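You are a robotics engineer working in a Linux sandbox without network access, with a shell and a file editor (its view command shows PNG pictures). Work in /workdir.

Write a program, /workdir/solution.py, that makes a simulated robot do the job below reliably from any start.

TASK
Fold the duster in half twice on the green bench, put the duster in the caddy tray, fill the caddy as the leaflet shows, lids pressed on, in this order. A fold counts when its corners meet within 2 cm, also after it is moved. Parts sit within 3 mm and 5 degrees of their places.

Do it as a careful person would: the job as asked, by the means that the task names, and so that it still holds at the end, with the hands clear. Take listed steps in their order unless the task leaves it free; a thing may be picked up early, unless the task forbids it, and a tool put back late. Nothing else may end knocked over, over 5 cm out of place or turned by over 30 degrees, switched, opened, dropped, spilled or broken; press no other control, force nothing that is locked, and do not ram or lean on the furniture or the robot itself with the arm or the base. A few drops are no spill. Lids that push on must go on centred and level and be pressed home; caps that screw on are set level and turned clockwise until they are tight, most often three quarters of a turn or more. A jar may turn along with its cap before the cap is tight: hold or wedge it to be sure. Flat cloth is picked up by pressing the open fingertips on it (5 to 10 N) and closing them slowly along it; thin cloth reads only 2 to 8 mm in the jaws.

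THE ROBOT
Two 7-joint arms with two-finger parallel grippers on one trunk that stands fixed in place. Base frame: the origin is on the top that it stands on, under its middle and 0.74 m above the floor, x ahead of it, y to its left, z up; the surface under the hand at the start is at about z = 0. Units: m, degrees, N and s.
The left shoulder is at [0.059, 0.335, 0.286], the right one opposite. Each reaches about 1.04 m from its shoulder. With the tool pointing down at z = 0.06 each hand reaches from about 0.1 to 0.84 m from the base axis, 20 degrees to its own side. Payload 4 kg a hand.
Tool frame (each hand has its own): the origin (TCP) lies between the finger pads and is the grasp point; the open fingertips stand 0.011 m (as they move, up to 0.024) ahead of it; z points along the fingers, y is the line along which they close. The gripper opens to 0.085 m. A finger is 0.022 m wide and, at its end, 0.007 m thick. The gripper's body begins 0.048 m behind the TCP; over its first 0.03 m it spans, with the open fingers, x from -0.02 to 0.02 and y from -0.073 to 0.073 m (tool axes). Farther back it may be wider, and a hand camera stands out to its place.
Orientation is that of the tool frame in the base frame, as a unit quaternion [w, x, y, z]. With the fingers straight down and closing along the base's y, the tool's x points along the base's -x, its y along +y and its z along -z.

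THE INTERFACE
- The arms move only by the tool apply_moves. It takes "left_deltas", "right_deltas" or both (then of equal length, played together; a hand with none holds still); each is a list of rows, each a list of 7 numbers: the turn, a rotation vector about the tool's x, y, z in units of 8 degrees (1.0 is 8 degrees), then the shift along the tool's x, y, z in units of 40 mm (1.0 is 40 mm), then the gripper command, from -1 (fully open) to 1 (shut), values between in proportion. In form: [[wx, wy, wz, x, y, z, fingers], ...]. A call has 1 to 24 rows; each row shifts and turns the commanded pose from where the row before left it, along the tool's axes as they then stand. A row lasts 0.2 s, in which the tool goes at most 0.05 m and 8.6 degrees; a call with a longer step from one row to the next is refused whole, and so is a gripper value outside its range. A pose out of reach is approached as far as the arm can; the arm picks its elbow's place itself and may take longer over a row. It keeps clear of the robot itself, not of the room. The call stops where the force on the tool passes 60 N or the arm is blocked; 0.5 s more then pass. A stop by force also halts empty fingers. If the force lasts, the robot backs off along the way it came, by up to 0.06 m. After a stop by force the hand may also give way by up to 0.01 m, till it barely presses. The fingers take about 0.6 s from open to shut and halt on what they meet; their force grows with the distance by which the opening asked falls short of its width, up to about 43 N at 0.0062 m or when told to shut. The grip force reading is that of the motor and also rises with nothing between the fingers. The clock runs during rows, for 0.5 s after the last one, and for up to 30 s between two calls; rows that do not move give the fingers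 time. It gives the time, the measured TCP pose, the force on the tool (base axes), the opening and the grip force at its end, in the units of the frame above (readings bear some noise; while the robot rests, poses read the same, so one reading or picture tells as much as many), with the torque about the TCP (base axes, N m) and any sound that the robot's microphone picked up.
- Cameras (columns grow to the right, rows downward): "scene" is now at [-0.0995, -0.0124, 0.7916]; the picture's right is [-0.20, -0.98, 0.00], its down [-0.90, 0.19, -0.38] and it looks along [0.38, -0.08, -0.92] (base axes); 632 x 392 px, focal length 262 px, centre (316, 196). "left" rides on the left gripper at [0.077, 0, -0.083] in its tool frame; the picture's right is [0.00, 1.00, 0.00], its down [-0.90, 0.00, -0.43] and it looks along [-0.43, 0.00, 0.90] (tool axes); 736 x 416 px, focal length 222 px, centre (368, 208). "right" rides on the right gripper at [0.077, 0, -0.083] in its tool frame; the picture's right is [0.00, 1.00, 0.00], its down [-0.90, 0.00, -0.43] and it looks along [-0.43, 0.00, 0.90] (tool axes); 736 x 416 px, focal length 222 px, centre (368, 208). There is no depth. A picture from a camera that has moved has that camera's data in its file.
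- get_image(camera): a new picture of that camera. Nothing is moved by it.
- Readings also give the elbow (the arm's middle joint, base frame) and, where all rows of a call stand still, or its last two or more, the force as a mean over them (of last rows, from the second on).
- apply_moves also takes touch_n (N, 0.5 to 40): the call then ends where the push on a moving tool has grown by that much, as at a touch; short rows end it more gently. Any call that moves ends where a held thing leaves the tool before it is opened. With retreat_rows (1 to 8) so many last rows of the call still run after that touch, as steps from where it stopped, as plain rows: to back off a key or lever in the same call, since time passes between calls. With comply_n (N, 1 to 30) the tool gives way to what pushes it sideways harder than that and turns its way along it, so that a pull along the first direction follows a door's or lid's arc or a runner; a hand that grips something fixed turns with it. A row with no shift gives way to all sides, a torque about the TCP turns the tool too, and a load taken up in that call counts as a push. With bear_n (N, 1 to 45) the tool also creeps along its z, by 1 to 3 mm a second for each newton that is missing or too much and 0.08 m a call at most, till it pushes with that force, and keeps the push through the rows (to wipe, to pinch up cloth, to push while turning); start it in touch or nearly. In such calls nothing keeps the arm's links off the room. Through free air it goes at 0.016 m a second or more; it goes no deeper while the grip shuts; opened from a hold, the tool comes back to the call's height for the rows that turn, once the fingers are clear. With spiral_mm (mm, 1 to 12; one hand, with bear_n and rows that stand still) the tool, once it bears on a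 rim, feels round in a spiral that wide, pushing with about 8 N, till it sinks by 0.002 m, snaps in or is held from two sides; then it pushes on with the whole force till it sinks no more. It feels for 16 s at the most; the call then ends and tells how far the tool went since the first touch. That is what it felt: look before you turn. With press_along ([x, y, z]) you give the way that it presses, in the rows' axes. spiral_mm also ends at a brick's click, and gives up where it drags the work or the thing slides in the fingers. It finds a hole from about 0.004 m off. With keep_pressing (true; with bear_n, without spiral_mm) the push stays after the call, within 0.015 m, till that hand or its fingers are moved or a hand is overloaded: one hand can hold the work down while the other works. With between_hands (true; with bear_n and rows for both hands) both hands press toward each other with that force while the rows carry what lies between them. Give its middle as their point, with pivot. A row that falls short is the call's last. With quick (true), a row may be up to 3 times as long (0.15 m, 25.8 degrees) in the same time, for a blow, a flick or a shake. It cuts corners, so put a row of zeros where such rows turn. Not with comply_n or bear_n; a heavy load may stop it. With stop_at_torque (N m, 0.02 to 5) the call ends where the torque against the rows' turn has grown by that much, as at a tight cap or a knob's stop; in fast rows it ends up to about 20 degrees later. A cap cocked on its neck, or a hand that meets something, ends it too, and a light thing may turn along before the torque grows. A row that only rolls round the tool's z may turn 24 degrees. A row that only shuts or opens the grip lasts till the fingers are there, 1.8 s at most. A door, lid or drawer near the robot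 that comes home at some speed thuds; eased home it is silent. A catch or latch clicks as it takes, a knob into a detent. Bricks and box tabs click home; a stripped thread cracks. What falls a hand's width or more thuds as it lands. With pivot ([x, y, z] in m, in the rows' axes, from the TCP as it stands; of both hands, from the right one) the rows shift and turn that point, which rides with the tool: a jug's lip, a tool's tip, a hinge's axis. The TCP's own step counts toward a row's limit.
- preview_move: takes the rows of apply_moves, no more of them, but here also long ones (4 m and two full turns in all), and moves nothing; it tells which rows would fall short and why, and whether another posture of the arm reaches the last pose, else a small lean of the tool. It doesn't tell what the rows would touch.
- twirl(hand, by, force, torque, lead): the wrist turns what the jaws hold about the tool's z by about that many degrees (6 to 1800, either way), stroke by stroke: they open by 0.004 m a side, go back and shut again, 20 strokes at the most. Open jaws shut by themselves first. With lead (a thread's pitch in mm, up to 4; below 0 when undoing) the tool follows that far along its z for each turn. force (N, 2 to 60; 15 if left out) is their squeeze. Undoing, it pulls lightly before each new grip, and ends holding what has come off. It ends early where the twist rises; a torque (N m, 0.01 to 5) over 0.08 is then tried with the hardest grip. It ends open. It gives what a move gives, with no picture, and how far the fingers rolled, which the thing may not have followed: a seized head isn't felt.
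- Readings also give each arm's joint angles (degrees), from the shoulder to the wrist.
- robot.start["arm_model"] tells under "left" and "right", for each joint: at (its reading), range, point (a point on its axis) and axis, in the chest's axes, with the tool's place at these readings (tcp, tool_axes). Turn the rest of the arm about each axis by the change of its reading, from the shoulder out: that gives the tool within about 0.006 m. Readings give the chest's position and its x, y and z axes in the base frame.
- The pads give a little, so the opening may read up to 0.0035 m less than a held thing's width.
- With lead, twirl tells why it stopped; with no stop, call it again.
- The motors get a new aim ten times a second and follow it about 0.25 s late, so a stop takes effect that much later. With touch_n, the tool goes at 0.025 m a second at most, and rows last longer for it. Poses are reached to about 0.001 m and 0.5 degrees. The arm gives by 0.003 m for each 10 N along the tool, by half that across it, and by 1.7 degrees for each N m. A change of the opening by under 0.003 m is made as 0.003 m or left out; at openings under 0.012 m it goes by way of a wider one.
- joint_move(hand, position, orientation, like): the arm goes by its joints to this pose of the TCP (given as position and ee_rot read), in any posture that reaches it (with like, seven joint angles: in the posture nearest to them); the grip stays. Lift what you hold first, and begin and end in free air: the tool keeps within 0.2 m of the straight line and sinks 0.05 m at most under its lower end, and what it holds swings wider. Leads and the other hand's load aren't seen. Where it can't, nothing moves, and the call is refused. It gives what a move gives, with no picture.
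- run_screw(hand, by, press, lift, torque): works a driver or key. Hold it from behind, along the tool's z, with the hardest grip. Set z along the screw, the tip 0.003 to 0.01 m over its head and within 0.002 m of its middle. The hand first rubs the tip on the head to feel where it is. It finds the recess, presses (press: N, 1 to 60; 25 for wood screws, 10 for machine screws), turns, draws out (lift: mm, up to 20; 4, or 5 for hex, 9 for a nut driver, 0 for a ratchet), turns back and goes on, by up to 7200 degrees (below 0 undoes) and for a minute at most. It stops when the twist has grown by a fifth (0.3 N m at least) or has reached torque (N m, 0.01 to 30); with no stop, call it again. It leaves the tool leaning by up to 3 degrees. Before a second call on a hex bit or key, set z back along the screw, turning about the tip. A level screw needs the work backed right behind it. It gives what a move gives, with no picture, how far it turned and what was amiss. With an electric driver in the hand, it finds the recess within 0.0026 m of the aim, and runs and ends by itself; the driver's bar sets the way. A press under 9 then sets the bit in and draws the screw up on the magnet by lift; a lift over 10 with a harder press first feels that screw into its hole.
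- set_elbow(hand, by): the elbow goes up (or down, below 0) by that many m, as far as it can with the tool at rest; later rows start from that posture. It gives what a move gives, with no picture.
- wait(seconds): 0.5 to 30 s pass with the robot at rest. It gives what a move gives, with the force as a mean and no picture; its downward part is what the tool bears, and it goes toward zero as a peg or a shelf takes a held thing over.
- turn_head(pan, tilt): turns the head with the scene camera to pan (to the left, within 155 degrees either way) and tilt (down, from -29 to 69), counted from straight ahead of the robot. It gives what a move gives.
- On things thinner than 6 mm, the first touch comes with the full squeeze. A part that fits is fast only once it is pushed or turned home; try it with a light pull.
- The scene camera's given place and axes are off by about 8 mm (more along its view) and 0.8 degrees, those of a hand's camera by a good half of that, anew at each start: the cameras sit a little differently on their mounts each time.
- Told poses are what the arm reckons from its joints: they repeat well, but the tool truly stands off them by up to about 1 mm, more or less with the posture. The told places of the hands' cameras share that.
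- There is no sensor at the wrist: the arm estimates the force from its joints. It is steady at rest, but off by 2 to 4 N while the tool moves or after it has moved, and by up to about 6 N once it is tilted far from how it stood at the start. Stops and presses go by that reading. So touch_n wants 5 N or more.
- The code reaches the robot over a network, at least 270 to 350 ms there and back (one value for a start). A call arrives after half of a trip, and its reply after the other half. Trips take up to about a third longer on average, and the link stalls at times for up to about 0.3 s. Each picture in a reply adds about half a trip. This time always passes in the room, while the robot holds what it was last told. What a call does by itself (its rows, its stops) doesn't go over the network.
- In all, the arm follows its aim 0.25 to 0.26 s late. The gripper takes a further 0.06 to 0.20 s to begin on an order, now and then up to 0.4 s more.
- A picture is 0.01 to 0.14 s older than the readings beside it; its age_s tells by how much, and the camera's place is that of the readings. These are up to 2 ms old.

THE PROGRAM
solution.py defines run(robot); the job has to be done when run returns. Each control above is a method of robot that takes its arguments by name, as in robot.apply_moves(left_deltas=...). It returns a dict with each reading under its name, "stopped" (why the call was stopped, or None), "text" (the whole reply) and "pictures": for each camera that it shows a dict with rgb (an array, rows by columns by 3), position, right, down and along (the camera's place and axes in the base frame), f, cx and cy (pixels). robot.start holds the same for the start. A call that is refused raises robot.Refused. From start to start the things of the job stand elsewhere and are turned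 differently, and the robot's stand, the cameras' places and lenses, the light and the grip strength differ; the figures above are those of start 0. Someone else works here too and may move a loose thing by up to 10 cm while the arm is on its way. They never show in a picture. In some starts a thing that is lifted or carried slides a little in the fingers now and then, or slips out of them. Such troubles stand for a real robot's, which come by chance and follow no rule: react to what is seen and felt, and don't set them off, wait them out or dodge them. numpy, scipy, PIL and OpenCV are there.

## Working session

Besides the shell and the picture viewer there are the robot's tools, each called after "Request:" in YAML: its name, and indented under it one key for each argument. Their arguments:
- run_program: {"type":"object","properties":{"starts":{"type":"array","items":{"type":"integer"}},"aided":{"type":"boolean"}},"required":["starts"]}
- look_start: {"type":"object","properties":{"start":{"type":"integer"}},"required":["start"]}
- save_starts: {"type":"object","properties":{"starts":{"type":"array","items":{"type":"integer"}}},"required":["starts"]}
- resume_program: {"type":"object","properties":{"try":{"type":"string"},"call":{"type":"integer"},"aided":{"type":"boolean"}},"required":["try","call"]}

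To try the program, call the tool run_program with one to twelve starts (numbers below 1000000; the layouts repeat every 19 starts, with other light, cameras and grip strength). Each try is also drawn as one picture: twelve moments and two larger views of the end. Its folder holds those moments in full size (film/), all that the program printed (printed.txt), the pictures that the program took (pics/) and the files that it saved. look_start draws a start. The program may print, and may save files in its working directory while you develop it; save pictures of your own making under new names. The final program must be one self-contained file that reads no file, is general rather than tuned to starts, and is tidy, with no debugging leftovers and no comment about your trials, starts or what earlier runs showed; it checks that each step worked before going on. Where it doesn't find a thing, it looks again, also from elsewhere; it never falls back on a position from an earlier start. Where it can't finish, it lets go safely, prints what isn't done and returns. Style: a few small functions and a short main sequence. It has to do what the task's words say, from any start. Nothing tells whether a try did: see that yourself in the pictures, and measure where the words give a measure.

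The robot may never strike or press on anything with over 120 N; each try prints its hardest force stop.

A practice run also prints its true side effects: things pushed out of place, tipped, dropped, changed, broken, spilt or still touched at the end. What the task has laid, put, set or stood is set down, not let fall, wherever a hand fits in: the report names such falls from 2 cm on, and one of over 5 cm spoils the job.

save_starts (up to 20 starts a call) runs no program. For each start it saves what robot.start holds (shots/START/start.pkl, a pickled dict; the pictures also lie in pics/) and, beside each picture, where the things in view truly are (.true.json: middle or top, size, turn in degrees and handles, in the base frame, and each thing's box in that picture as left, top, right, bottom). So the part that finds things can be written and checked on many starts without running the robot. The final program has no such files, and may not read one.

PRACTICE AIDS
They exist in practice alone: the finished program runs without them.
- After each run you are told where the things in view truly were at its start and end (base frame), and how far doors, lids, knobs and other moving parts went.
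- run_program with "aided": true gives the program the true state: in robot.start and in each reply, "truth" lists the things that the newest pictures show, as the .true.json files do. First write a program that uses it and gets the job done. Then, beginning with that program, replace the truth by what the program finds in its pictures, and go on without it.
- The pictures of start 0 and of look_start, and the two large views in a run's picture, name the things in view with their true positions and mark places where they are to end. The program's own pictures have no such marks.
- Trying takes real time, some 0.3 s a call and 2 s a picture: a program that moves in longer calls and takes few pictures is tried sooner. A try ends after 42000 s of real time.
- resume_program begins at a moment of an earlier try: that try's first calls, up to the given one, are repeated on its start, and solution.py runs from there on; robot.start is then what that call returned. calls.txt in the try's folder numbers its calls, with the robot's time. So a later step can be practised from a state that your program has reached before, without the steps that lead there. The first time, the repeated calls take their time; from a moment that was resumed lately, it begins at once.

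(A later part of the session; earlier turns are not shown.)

```bash
cd /workdir && cp src/85_cloth.py dev/old_85_v2.py && python3 - <<'E'
import re
p='src/85_cloth.py'; s=open(p).read()
a=s.index('def draw_out'); b=s.index('def halve')
new='''def draw_out(rig, view):
    """Draw the heap out by the corner that has the longest way to go."""
    goals = [beside(rig, x, y) for x in (0.28, P['pull']) for y in (0.35, 0.56)]
    moves = [(corner, goal) for goal in goals for corner in (*view.corners, view.corner_towards(unit(level(goal - view.middle))))]
    moves.sort(key=lambda move: -0.12 * move[0].hemmed - 0.06 * (move[1] is goals[2]) - 0.04 * any(move[0] is c for c in view.corners)
               - (move[1] - move[0].point) @ unit(move[0].point - view.middle))
    for corner, goal in moves:
        if norm(goal - corner.point) > 0.12:
            with suppress(NoRoom):
                return drag_along(rig, view, corner.point + 0.014 * unit(corner.sides.sum(axis=0)), goal)
    raise Trouble("the duster is out of reach")


def untuck(rig, view):
    """Draw the open duster away from its bluntest corner, which rolls that out."""
    lead = np.roll(view.quad, 2, axis=0)[view.blunt.argmax()]
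    away = unit(lead - level(view.middle))
    spot = lead - 0.1 * away
    drag_along(rig, view, spot, spot + 0.07 * away)
    return view.middle + 0.07 * away


def neighbours(view):
    """Pairs of corners, for the left and the right hand, that seem to end one edge; the handiest first."""
    pairs = []
    for left, right in itertools.permutations(view.corners, 2):
        line, hems = left.point - right.point, left.hemmed + right.hemmed * 1
        (a, a_in), (b, b_in) = left.sides_by(-line), right.sides_by(line)
        if (0.13 < norm(line) < 0.31 and -10 < bearing(line) < 150 and max(angle_between([a, -b], -line)) < 40 and a_in @ b_in > 0
                and hems + 2 * (view.area > 0.36 * SIDE ** 2) >= 2):
            pairs.append((abs(bearing(line) - 90) / 50 - 0.2 * a_in[0] - hems - 3 * norm(line), left, right))
    return [pair[1:] for pair in sorted(pairs, key=lambda pair: pair[0])]


def stretch(rig, held, widest):
    """Part the hands until the cloth between them is taut; gives a span that is just short of that."""
    if not rig.glide({h: [frame] for h, frame in held(widest).items()}, 0.02, touch_n=7):
        return widest
    span = norm(np.subtract(*tips_of(rig))) - 0.008
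    carry(rig, [held(span)])
    return span


def smooth_out(rig, by):
    """Open the fingertips pressed on the cloth, which pulls the pinched ridge flat, and draw the cloth taut."""
    rig.opening.update(dict.fromkeys(HANDS, 0.04))
    fingers = np.r_[np.ones(5), np.linspace(1, rig.command("left"), 10), rig.command("left")]
    rig.play(dict.fromkeys(HANDS, np.c_[np.zeros((len(fingers), 6)), fingers]), bear_n=P['iron'])
    rig.glide({h: [shifted(rig.tool(h), by)] for h in HANDS}, 0.06, bear_n=P['iron'])
    rig.glide({h: [shifted(rig.tool(h), 0.07 * Z)] for h in HANDS}, 0.08)


def spread(rig, view, left, right):
    """Hang the duster up by two corners and lay it out flat. A pinch leaves a crease, so it is made well inside the edge."""
    line, flap = left.point - right.point, P['flap']
    sides = np.array([left.sides_by(-line), right.sides_by(line)])
    tips = np.array([level(left.point), level(right.point)]) + 0.02 * sides[:, 0] + flap * sides[:, 1]
    yaws = [bearing(line) + (bearing(side) - bearing(line) + 90) % 180 + 90 for side in sides[:, 0]]
    way = heading(5) * np.sign(np.cross(line, sides[:, 1].sum(axis=0))[2])
    start, length, first = beside(rig, 0.475, 0.457) - 0.16 * way, SIDE - flap - 0.015, max(norm(tips[0] - tips[1]), 0.15)

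    def held(span, gone=0, height=length + 0.05, square=False):
        return abreast(rig, start + gone * way, height, span * heading(95), square, twist=180)

    def down(span):
        path = ((0.005, length + 0.01), (0.04, length - 0.015), (0.08, length - 0.045), (0.25, 0.06), (0.295, 0.045), (0.285, 0.025))
        return [held(span, *point) for point in path] + [held(span, 0.27, 0.008, square=True)]

    up = [holding(rig, tips + 0.04 * Z, yaws), abreast(rig, (tips.mean(axis=0) + start) / 2, 0.19, first * unit(unit(line) + Y), twist=180), held(first)]
    pinch(rig, view, holding(rig, tips, yaws, square=True), [*up, held(0.244), *down(0.244), held(0.244, 0.32, 0.008, True)], 0.045)
    carry(rig, up, 0.12)
    span = stretch(rig, held, 0.244) if first < 0.235 else 0.244
    cnote(rig, f'hung {first:.3f} {span:.3f} {way[0]:.0f}', HANDS)
    carry(rig, down(span))
    cnote(rig, 'laid', HANDS)
    smooth_out(rig, 0.05 * way)
    return start + (0.17 + flap) * way


def trail(rig, end, way, line, length, drag, floor=0.0):
    """Poses that lay hanging cloth down by its upper edge, dragging it so that all its layers stay taut."""
    path = ((0, length + 0.02), (0.01, length), (0.04, length - 0.015), (0.07, length - 0.04), (length + drag - 0.04, 0.03), (length + drag, 0.007))
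    return [abreast(rig, end + (gone - length - drag) * way, floor + height, line) for gone, height in path]


'''
s=s[:a]+new+s[b:]
s=s.replace('''def abreast(rig, middle, height, line, square=False):''','''def abreast(rig, middle, height, line, square=False, twist=None):''')
s=s.replace('''    twist, leans = ((0, (6, 6)) if norm(line) < 0.125 else (180, (3, -3)))
    return holding(rig, tips, bearing(line) + np.array([180, twist]), leans, square)''','''    twist = twist or 180 * (norm(line) > 0.125)
    return holding(rig, tips, bearing(line) + np.array([180, twist]), (3, -3) if twist else (6, 6), square)''')
s=s.replace('raise Trouble("the hands have no room there")','raise NoRoom("the hands have no room there")')
s=s.replace("P = dict(pull=0.65, near=0.315, stow='ridge', stow_inset=0.035, stow_open=0.045, drag=0.06, bias=0.0, side=0.016)","P = dict(pull=0.65, flap=0.055, iron=8, stow='ridge', stow_inset=0.009, stow_open=0.035, drag=0.06, bias=0.0)")
a=s.index('def stow'); b=s.index('def put_down')
s=s[:a]+'''def stow(rig, view):
    """Carry the folded duster by its last fold and lay it in the tray."""
    left, right = view.quad[[1, 0]]
    inward = unit(level(view.middle) - (left + right) / 2)
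    middle, line = (left + right) / 2 + P['stow_inset'] * inward, left - right - 0.042 * unit(left - right)
    end = level(apply(rig.room.caddy, (-0.062, 0.079, 0)))
    down = trail(rig, end, -X, norm(line) * Y, 0.128, 0.035, 0.02)
    up = [abreast(rig, middle, 0.03, line), abreast(rig, middle + 0.04 * inward, 0.19, line), abreast(rig, end + 0.13 * X, 0.2, norm(line) * Y), down[0]]
    pinch(rig, view, abreast(rig, middle, 0, line, square=True), up + down, P['stow_open'])
    look(rig, 'right')
    carry(rig, up)
    cnote(rig, 'hung', HANDS)
    carry(rig, down[1:], 0.08)
    release(rig, HANDS)
    return apply(rig.room.caddy, (0, 0.079, 0))


def loosen(rig, view):
    """Get the duster to lie more open than it does."""
    for pair in neighbours(view):
        with suppress(NoRoom):
            return spread(rig, view, *pair)
        log('  no room')
    return draw_out(rig, view)


'''+s[b:]
s=s.replace('''            elif pairs := neighbours(view.corners):
                middle = spread(rig, view, *pairs[0])
            else:
                middle = draw_out(rig, view)''','''            else:
                middle = loosen(rig, view)''')
s=s.replace("            if np.abs(np.sort(view.size) - np.multiply(sizes, SIDE / 2)).max() < 0.02:","            if np.abs(np.sort(view.size) - np.multiply(sizes, SIDE / 2) - 0.003).max() < (0.011 if layers == 1 else 0.02):")
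s=s.replace("for _ in range(9):","for _ in range(10):")
open(p,'w').write(s)
p='src/10_geom.py'; s=open(p).read()
s=s.replace('''    """A step did not work out."""
''','''    """A step did not work out."""


class NoRoom(Trouble):
    """A step cannot be made in this way; nothing has been touched."""
''')
open(p,'w').write(s)
p='src/30_rig.py'; s=open(p).read()
s=s.replace('raise Trouble(f"the {hand} arm has no clear way','raise NoRoom(f"the {hand} arm has no clear way').replace('raise Trouble("the arms cannot work together there")','raise NoRoom("the arms cannot work together there")')
open(p,'w').write(s)
E
cat dev/t_dry.py; cat dev/rec.py | head -40
```

```text
import os,sys,time; sys.path.insert(0,'/workdir/dev')
from off import *; from truth_tab import truth
import cv2
for s in map(int,sys.argv[1:]):
    ns=load_src('/workdir/dev/cloth_notes.py','/workdir/dev/why.py'); globals().update({k:v for k,v in ns.items() if k[:2]!='__'})
    f=Fake(ns,s); f.truth=None; T=truth(s); c=level([t for t in T if t['name']=='care caddy'][0]['centre']); L=[t for t in T if t['name']=='caddy leaflet'][0]['centre'][1]-c[1]
    rig=Rig(f); f.rig=rig; rig.folded=False; rig.room=Room(pose(c),pose(c),(L-.225,L+.225)); cy=c[1]
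    W=lambda h:max(rig.state[h+'_grip_width'],.002); rig.width=W
    def rect(x,y,a,b,ang=5): return np.array([x,cy+y,.002])+np.array([[a,b,0],[-a,b,0],[-a,-b,0],[a,-b,0]])/2@turn(Z,ang).T
    d=[t for t in T if t['name']=='duster'][0]['centre']; S={'poly':rect(d[0],d[1]-cy,.09,.16,20)}
    def look(rig,h):
        tool=rig.tool(h); cam=tool@pose(CAMERA,np.transpose([[0,1,0],unit([-.9,0,-.43]),unit([-.43,0,.9])]))
        p=Picture(np.zeros((416,736,3),np.float32)+np.float32([.5,.58,.5]),cam,222,np.array([367.5,207.5]),np.pad(np.ones((412,732),np.uint8),2)); Q=S['poly']; m=Q.mean(0)
        for ins,col in ((0,(1.15,.92,.25)),(.002,(.85,.27,.2)),(.007,(1.15,.92,.25))):
            R=Q+unit(m-Q)*ins; R=np.concatenate([np.linspace(a,b,30) for a,b in zip(R,np.roll(R,1,0))]); R=R[(R-cam[:3,3])@cam[:3,2]>.02]
            cv2.fillPoly(p.rgb,[(p.project(R)*8).astype(np.int32)],col,8,3)
        for piece in hand_hulls(W(h)): cv2.fillConvexPoly(p.free,cv2.convexHull(p.project(apply(tool,piece)).clip(-9000,9000).astype(np.int32)),0)
        return p
    ns['look']=look
    def wrap(name,after,before=None):
        g=ns[name]
        def w(*a,**k):
            t=f.t; t0=time.time()
            if before: before(*a)
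            r=g(*a,**k); after(*a); print('  ',name,round(f.t-t),'s, cpu',round(time.time()-t0,1)); return r
        ns[name]=w
    wrap('draw_out',lambda *a:S.update(poly=rect(.53,.43,.24,.18,8)))
    wrap('spread',lambda *a:S.update(poly=rect(ns['P']['near']+.13,.455,.288,.288)))
    wrap('halve',lambda r,v,l:S.update(poly=rect(.47,.38,.288,.144,0) if l==1 else rect(.42,.37,.144,.144,0) if ns['P']['stow']!='keep' else rect(c[0],.079,.144,.144,0)))
    wrap('stow',lambda *a:S.update(poly=rect(c[0],.079,.144,.144,0)))
    nb=ns['neighbours']; ns['neighbours']=lambda cs:nb(cs) if np.ptp(S['poly'][:,0])>.2 else []
    ns['P'].update(eval(os.environ.get('P','{}')))
    def stop(rig): raise SystemError
    ns['put_down']=stop; print('start',s,c)
    rig.glide({h:[pose(level(rig.tool(h)[:3,3],.24),downward())] for h in HANDS}); rig.travel('left',pose(c+[-.02,.5,.2],downward(0,-15)))
    stand_back(rig,-.3); [view(rig,'left',p) for p in SURVEY['left']]; m=np.array([.39,cy+.5,0]); rig.travel('left',pose(m+[0,-.06,.25],downward(200,-15))); print('  t',f.t)
    try: ns['do_duster'](rig,m)
    except (Trouble,SystemError) as e: print('END',e)
    print('  t',f.t)
# recorded pictures of a run, as Picture objects
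import sys,glob,json,pickle,cv2,numpy as np; sys.path.insert(0,'/workdir/dev')
from off import load_src
from mont import mont
def calls(run):
    f=open(run+'/calls.pkl','rb'); out=[]
    try:
        while True: out.append(pickle.load(f))
    except (EOFError,pickle.UnpicklingError): return out
class Stub:
    def __init__(s,start): s.start=start
class Rec:
    def __init__(s,ns,run):
        s.ns=ns; s.run=run; s.calls=calls(run); st=s.calls[0][2]; s.rig=ns['Rig'](Stub(st)); s.shots=[]; files=sorted(f for f in glob.glob(run+'/pics/*.png') if '/000_' not in f); k=0; state=st; s.truth={}
        for i,(n,kw,d) in enumerate(s.calls):
            if 'left_position' in d: state=d
            t=d.get('truth') or []; t=t['things'] if isinstance(t,dict) else t
            for x in t:
                if 'centre' in x: s.truth.setdefault((x['name'],tuple(x['centre'])),x)
            if n=='get_image': s.shots.append(dict(cam=kw['camera'],file=files[k],state=state,meta=d['cams'][kw['camera']],truth=t,call=i)); k+=1
    def pic(s,i):
        x=s.shots[i]; s.rig.state=x['state']; return s.ns['picture_of'](s.rig,x['cam'],dict(x['meta'],rgb=cv2.imread(x['file'])[:,:,::-1]))
    def pics(s,cam): return [s.pic(i) for i,x in enumerate(s.shots) if x['cam']==cam]
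    def true(s,name): return [t for t in s.truth.values() if t['name']==name]
def bgr(p,scale=1):
    im=np.clip(p.rgb[:,:,::-1]*170,0,255).astype(np.uint8)
    return cv2.resize(im,None,fx=scale,fy=scale,interpolation=cv2.INTER_CUBIC) if scale!=1 else im.copy()
def dots(im,px,col,scale=1,r=1):
    for u,v in (np.asarray(px).reshape(-1,2)+.5)*scale-.5:
        if -50<u<9000 and -50<v<9000: cv2.circle(im,(int(round(u*4)),int(round(v*4))),r*4,col,-1,cv2.LINE_AA if r>1 else 8,2)
def draw(ns,im,p,shape,frame,col=(255,0,255),scale=1,r=1):
    e=shape.edges(ns['apply'](np.linalg.inv(frame),p.camera[:3,3]))[0]; dots(im,p.project(ns['apply'](frame,e)),col,scale,r)
PAL={'green':(60,120,60),'grey':(170,170,170),'wood':(70,130,190),'amber':(0,140,255),'yellow':(0,255,255),'blue':(255,80,0),'cream':(230,255,255),'red':(0,0,255),'brown':(30,50,110),'black':(0,0,0),'metal':(255,200,200),'gold':(0,200,200)}
def classes(ns,p): 
    im=(np.einsum('chw,ck->hwk',p.chances,np.array([PAL.get(c,(0,0,0)) for c in ns['COLOURS']],np.float32))+(1-p.chance(*[c for c in ns['COLOURS'] if c in PAL]))[...,None]*[255,0,255]).clip(0,255).astype(np.uint8); return im
def calibrated(ns,s,run=None,hands=('right',)):
    r=Rec(ns,run or f'runs/013_start{s}'); rig=r.rig; rig.room=ns['find_room']([r.pic(0)]); out={}
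    for h in hands:
        I=[i for i,x in enumerate(r.shots) if x['cam']==h]
        if not run: I=I[:1]+I[2:] if h=='right' else I[1:4]
```

```bash
cd /workdir && python3 - <<'E'
p='src/85_cloth.py'; s=open(p).read()
s=s.replace("(0.25, 0.06), (0.295, 0.045), (0.285, 0.025))","(0.24, 0.06), (0.28, 0.045), (0.272, 0.025))").replace("held(span, 0.27, 0.008, square=True)","held(span, 0.258, 0.008, square=True)").replace("smooth_out(rig, 0.05 * way)","smooth_out(rig, 0.065 * way)")
open(p,'w').write(s)
p='dev/t_dry.py'; s=open(p).read()
s=s.replace("wrap('spread',lambda *a:S.update(poly=rect(ns['P']['near']+.13,.455,.288,.288)))","S['n']=0\n    def sp(*a): S['n']+=1; S.update(poly=rect(.415,.455,.25,.288) if S['n']==1 else rect(.545,.46,.288,.288))\n    wrap('spread',sp)")
s=s.replace("ns['neighbours']=lambda cs:nb(cs) if np.ptp(S['poly'][:,0])>.2 else []","ns['neighbours']=lambda v:[p for p in nb(v) if S['n']!=1 or min(p[0].point[0],p[1].point[0])>v.middle[0]] if np.ptp(S['poly'][:,0])>.2 else []")
open(p,'w').write(s)
E
for s in 0 1 2 4; do python3 dev/t_dry.py $s > /tmp/d$s.txt 2>&1 & done; wait; for s in 0 1 2 4; do grep -vE "agree|VIEW" /tmp/d$s.txt | cut -c1-150 | head -24; done; cat dev/why.py | head -30
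```

```text
start 0 [ 0.415 -0.107  0.   ]
  t 26.83871229012341
   draw_out 14 s, cpu 0.2
[    2]   pinched 28 [(0.002, 9), (0.002, 11)]
   spread 40 s, cpu 1.8
[    4]   no room
   draw_out 13 s, cpu 0.1
[    4]   no room
   draw_out 13 s, cpu 0.1
[    5]   no room
   draw_out 13 s, cpu 0.1
[    6]   no room
   draw_out 13 s, cpu 0.1
[    6]   no room
   draw_out 16 s, cpu 0.3
[    7]   no room
   draw_out 13 s, cpu 0.1
[    8]   no room
   draw_out 15 s, cpu 0.2
[    8]   no room
   draw_out 13 s, cpu 0.1
END the duster is not folded and in the tray
  t 251.0299998692836
start 1 [ 0.365 -0.157  0.   ]
  t 27.39581389660082
   draw_out 14 s, cpu 0.1
[    2]   pinched 30 [(0.002, 9), (0.002, 11)]
   spread 43 s, cpu 2.0
[    4]   no room
   draw_out 13 s, cpu 0.2
[    5]   no room
   draw_out 13 s, cpu 0.2
[    6]   no room
   draw_out 16 s, cpu 0.1
[    6]   no room
   draw_out 15 s, cpu 0.1
[    7]   no room
   draw_out 15 s, cpu 0.1
[    7]   no room
   draw_out 15 s, cpu 0.1
[    8]   no room
   draw_out 15 s, cpu 0.2
[    9]   no room
   draw_out 15 s, cpu 0.1
END the duster is not folded and in the tray
  t 263.36422127743896
start 2 [ 0.415 -0.207  0.   ]
  t 26.88723372633047
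   draw_out 14 s, cpu 0.1
[    3]   pinched 29 [(0.002, 9), (0.002, 11)]
   !! call 35 left clear 0.009 slack -1.7 reached True [ -7.  29.   5. 144. -34.   9. -50.] [0.302 0.359 0.032]
   !! call 36 left clear 0.014 slack -1.6 reached True [  9.  15.  24. 140. -19.  28. -64.] [0.302 0.359 0.103]
   spread 43 s, cpu 2.1
[    4]   pinched 47 [(0.002, 0), (0.002, 0)]
   !! call 52 right clear -0.018 slack -16.0 reached False [37. 87.  3.  2. -8. 93. 58.] [0.648 0.14  0.032]
   !! call 53 right clear -0.015 slack -16.0 reached False [ 36.  84.   8.   2. -13. 102.  57.] [0.628 0.123 0.077]
   spread 36 s, cpu 1.3
[    5]   HERE left [0.0, 46.0, 15.0, 76.0, -16.0, 60.0, -77.0] clear 0.0536 room 0.0536 6 [0.3657, 0.3335, 0.5749] own 0.3141 slack 52.4
[    5]   HERE right [36.0, 84.0, 8.0, 2.0, -13.0, 102.0, 57.0] clear 0.0149 room 0.0149 22 [0.6188, 0.105, 0.0189] own 0.233 slack -16.0
[    5]   frame 0 [0.375, -0.157, 0.2] n 47 clear 0.1062 slack 31.7029 room 0.1062 11 other 0.3635 45 4 [0.3758, -0.0997, 0.36] [0.2637, 0.3342, 0.478
[    5] TROUBLE the right arm has no clear way to [ 0.38 -0.16  0.2 ]
END 
  t 141.59270646026692
start 4 [ 0.415 -0.157  0.   ]
  t 32.6264826477303
   draw_out 14 s, cpu 0.1
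[    2]   pinched 29 [(0.002, 8), (0.002, 10)]
   spread 39 s, cpu 1.9
[    4]   no room
   draw_out 13 s, cpu 0.1
[    5]   no room
   draw_out 13 s, cpu 0.1
[    5]   no room
   draw_out 13 s, cpu 0.1
[    6]   no room
   draw_out 13 s, cpu 0.1
[    7]   no room
   draw_out 13 s, cpu 0.1
[    8]   no room
   draw_out 15 s, cpu 0.3
[    9]   no room
   draw_out 15 s, cpu 0.1
[    9]   no room
   draw_out 15 s, cpu 0.1
END the duster is not folded and in the tray
  t 256.1329550756835
def why(rig,hand,frames):
    arm=rig.arms[hand]
    for k,f in enumerate(frames):
        q=arm.postures(f)
        if not len(q): log('  frame',k,'no IK'); continue
        centres,radii=rig.body(hand,q); other=HANDS[hand=='left']
        o,orad=rig.body(other,rig.joints(other)[None])
        room=(rig.room.distance(centres)-radii); 
        D=norm(centres[:,:,None]-o[0][None,None])-radii[None,:,None]-orad[None,None]
        i=np.argmax(np.minimum(rig.clearance(hand,q),arm.slack(q)/300))
        a,b=np.unravel_index(D[i].argmin(),D[i].shape)
        log('  frame',k,f[:3,3],'n',len(q),'clear',rig.clearance(hand,q)[i],'slack',arm.slack(q)[i],'room',room[i].min(),int(room[i].argmin()),'other',D[i].min(),int(a),int(b),centres[i,a],o[0,b],np.degrees(q[i]).round())
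_travel=Rig.travel
def _tr(self,hand,*frames,**k):
    try: return _travel(self,hand,*frames,**k)
    except Trouble:
        why(self,hand,frames); raise
Rig.travel=_tr
def why_trace(rig,h,rows,alone):
    arm=rig.arms[h]; q=arm.postures(rows[0])
    if not len(q): return log('  ',h,'no IK at start')
    alive=np.ones(len(q),bool)
    for k,f in enumerate(rows):
        m,reached=arm.solve(f,q,6); cl=rig.clearance(h,m,alone); sl=arm.slack(m); jump=np.abs(m-q).max(1)
        ok=alive&reached&(cl>-.002)&(sl>0)&(jump<.45)
        if not ok.any():
            i=np.flatnonzero(alive)[np.argmax(np.minimum(cl,sl/300)[alive])]; c,r=rig.body(h,m[i][None]); room=rig.room.distance(c[0])-r
            return log('  ',h,'dies at row',k,'of',len(rows),f[:3,3],'alive',alive.sum(),'reached',reached[i],'clear',cl[i],'room',room.min(),int(room.argmin()),'slack',sl[i],'jump',jump[i],np.degrees(m[i]).round())
        alive,q=ok,m
    log('  ',h,'ok',alive.sum())
```

```bash
cd /workdir && python3 - <<'E'
p='src/85_cloth.py'; s=open(p).read()
s=s.replace('''def smooth_out(rig, by):''','''def smooth_out(rig, start, end):''')
s=s.replace('''    rig.glide({h: [shifted(rig.tool(h), by)] for h in HANDS}, 0.06, bear_n=P['iron'])
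''','''    rig.glide({h: [shifted(end[h], rig.tool(h)[:3, 3] - start[h][:3, 3])] for h in HANDS}, 0.06, bear_n=P['iron'])
''')
s=s.replace("start, length, first = beside(rig, 0.475, 0.457) - 0.16 * way,","start, length, first = beside(rig, 0.475, 0.455) - 0.17 * way,")
s=s.replace('''    def held(span, gone=0, height=length + 0.05, square=False):
        return abreast(rig, start + gone * way, height, span * heading(95), square, twist=180)
''','''    def held(span, gone=0, height=length + 0.05):
        return abreast(rig, start + gone * way, height, span * heading(95), square=height < 0.03 and way[0] < 0, twist=180)
''')
s=s.replace('''(0.272, 0.025))
        return [held(span, *point) for point in path] + [held(span, 0.258, 0.008, square=True)]''','''(0.272, 0.025), (0.258, 0.008), (0.323, 0.008))
        return [held(span, *point) for point in path]''')
s=s.replace("[*up, held(0.244), *down(0.244), held(0.244, 0.32, 0.008, True)]","[*up, held(0.244), *down(0.244)]")
s=s.replace('''    carry(rig, down(span))
''','''    carry(rig, down(span)[:-1])
''').replace("smooth_out(rig, 0.065 * way)","smooth_out(rig, *down(span)[-2:])")
open(p,'w').write(s)
E
for s in 0 1 2 4; do python3 dev/t_dry.py $s > /tmp/d$s.txt 2>&1 & done; wait; for s in 0 1 2 4; do grep -vE "agree|VIEW" /tmp/d$s.txt | cut -c1-150 | head -16; done; sed -n 30,60p dev/why.py
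```

```text
start 0 [ 0.415 -0.107  0.   ]
  t 26.83871229012341
   draw_out 14 s, cpu 0.1
[    1]   pinched 28 [(0.002, 9), (0.002, 11)]
   spread 40 s, cpu 1.0
[    4]    left ok 36
[    4]    right dies at row 30 of 31 [0.6272, 0.2364, 0.0297] alive 37 reached True clear -0.0029 room -0.0029 34 slack 26.8104 jump 0.1008 [33.0, 84
[    4]   no room
   draw_out 13 s, cpu 0.1
[    5]   no room
   draw_out 13 s, cpu 0.1
[    5]   no room
   draw_out 13 s, cpu 0.2
[    6]   no room
   draw_out 16 s, cpu 0.3
[    7]   no room
start 1 [ 0.365 -0.157  0.   ]
  t 27.39581389660082
   draw_out 14 s, cpu 0.2
[    3]   pinched 30 [(0.002, 9), (0.002, 11)]
   spread 43 s, cpu 2.8
[    5]   pinched 48 [(0.002, 0), (0.002, 0)]
   spread 37 s, cpu 1.8
[    7]   pinched 65 [(0.002, 3), (0.002, 10)]
   halve 33 s, cpu 0.8
[    8]   pinched 81 [(0.002, 3), (0.002, 6)]
   halve 33 s, cpu 0.4
[    8]   pinched 97 [(0.002, 1), (0.002, 7)]
   stow 38 s, cpu 0.7
  t 292.30753960377007
start 2 [ 0.415 -0.207  0.   ]
  t 26.88723372633047
   draw_out 14 s, cpu 0.1
[    3]   pinched 29 [(0.002, 9), (0.002, 11)]
   spread 43 s, cpu 3.0
[    5]   pinched 47 [(0.002, 0), (0.002, 0)]
   spread 35 s, cpu 1.5
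[    7]   pinched 64 [(0.002, 3), (0.002, 3)]
   halve 32 s, cpu 1.3
[    8]   pinched 80 [(0.002, 6), (0.002, 6)]
   halve 32 s, cpu 0.5
[    8]   pinched 96 [(0.002, 6), (0.002, 6)]
   stow 37 s, cpu 0.4
  t 288.7725192839111
start 4 [ 0.415 -0.157  0.   ]
  t 32.6264826477303
   draw_out 14 s, cpu 0.2
[    2]   pinched 29 [(0.002, 8), (0.002, 10)]
   spread 40 s, cpu 1.4
[    3]   pinched 47 [(0.002, 0), (0.002, 0)]
   spread 36 s, cpu 1.1
[    5]   pinched 64 [(0.002, 3), (0.002, 9)]
   halve 33 s, cpu 1.1
[    5]   pinched 80 [(0.002, 6), (0.002, 6)]
   halve 32 s, cpu 0.4
[    6]   pinched 96 [(0.002, 2), (0.002, 8)]
   stow 37 s, cpu 0.7
  t 290.52423251113385
    log('  ',h,'ok',alive.sum())
_pp=Rig.paired_postures
def _ppw(self,paths):
    r=_pp(self,paths)
    if not r:
        for h,rows in zip(HANDS,rough_rows(*(paths[h] for h in HANDS))): why_trace(self,h,rows,HANDS)
    return r
Rig.paired_postures=_ppw
def here_why(rig):
    for h in HANDS:
        q=rig.joints(h)[None]; c,r=rig.body(h,q); room=rig.room.distance(c[0])-r
        log('  HERE',h,np.degrees(q[0]).round(),'clear',rig.clearance(h,q)[0],'room',room.min(),int(room.argmin()),c[0,room.argmin()],'own',rig.own_gaps(c,r)[0],'slack',rig.arms[h].slack(q)[0])
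_why=why
def why(rig,*a): here_why(rig); _why(rig,*a)
_sr=Rig.swing_route
def _srw(self,hand,q,goals):
    r=_sr(self,hand,q,goals)
    if not r and len(goals): log('  no swing',hand,np.degrees(goals[0]).round(),self.clearance(hand,np.linspace(q,goals[0],12)).round(3)); here_why(self)
    return r
Rig.swing_route=_srw
```

```bash
cd /workdir && sed -i 's/(0.258, 0.008), (0.323, 0.008))/(0.258, 0.008), (0.323, 0.014))/; s/shifted(end\[h\], rig.tool(h)\[:3, 3\] - start\[h\]\[:3, 3\])/shifted(end[h], rig.tool(h)[:3, 3] - start[h][:3, 3] - 0.006 * Z)/' src/85_cloth.py && cat > dev/exp11.py <<'E'
C1=dict(stow_inset=.009,stow_open=.035); C2=dict(stow_inset=.014,stow_open=.045); K=dict(stow='keep')
def run(robot):
    rig=Rig(Spy(robot)); w=which(rig); v=dict([C1,C2,C1,K][w%4],flap=[.055,.045,.065][w%3]); P.update(v); log(w,v)
    try: do_duster(rig,prepare(rig))
    except Trouble as e: log('END',e)
    except Exception:
        import traceback; log('CRASH',traceback.format_exc())
    rig.robot.turn_head(pan=-150,tilt=-25); rig.robot.get_image(camera='scene')
E
python3 dev/t_dry.py 0 | grep -vE "agree|VIEW" | cut -c1-150 | head; dev/build.sh dev/cloth_notes.py dev/exp11.py
```

```text
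start 0 [ 0.415 -0.107  0.   ]
  t 26.83871229012341
   draw_out 14 s, cpu 0.1
[    1]   pinched 28 [(0.002, 9), (0.002, 11)]
   spread 40 s, cpu 1.0
[    2]   pinched 46 [(0.002, 0), (0.002, 8)]
   spread 36 s, cpu 0.8
[    3]   pinched 64 [(0.002, 3), (0.002, 17)]
   halve 35 s, cpu 0.7
[    3]   pinched 80 [(0.002, 6), (0.002, 6)]
```

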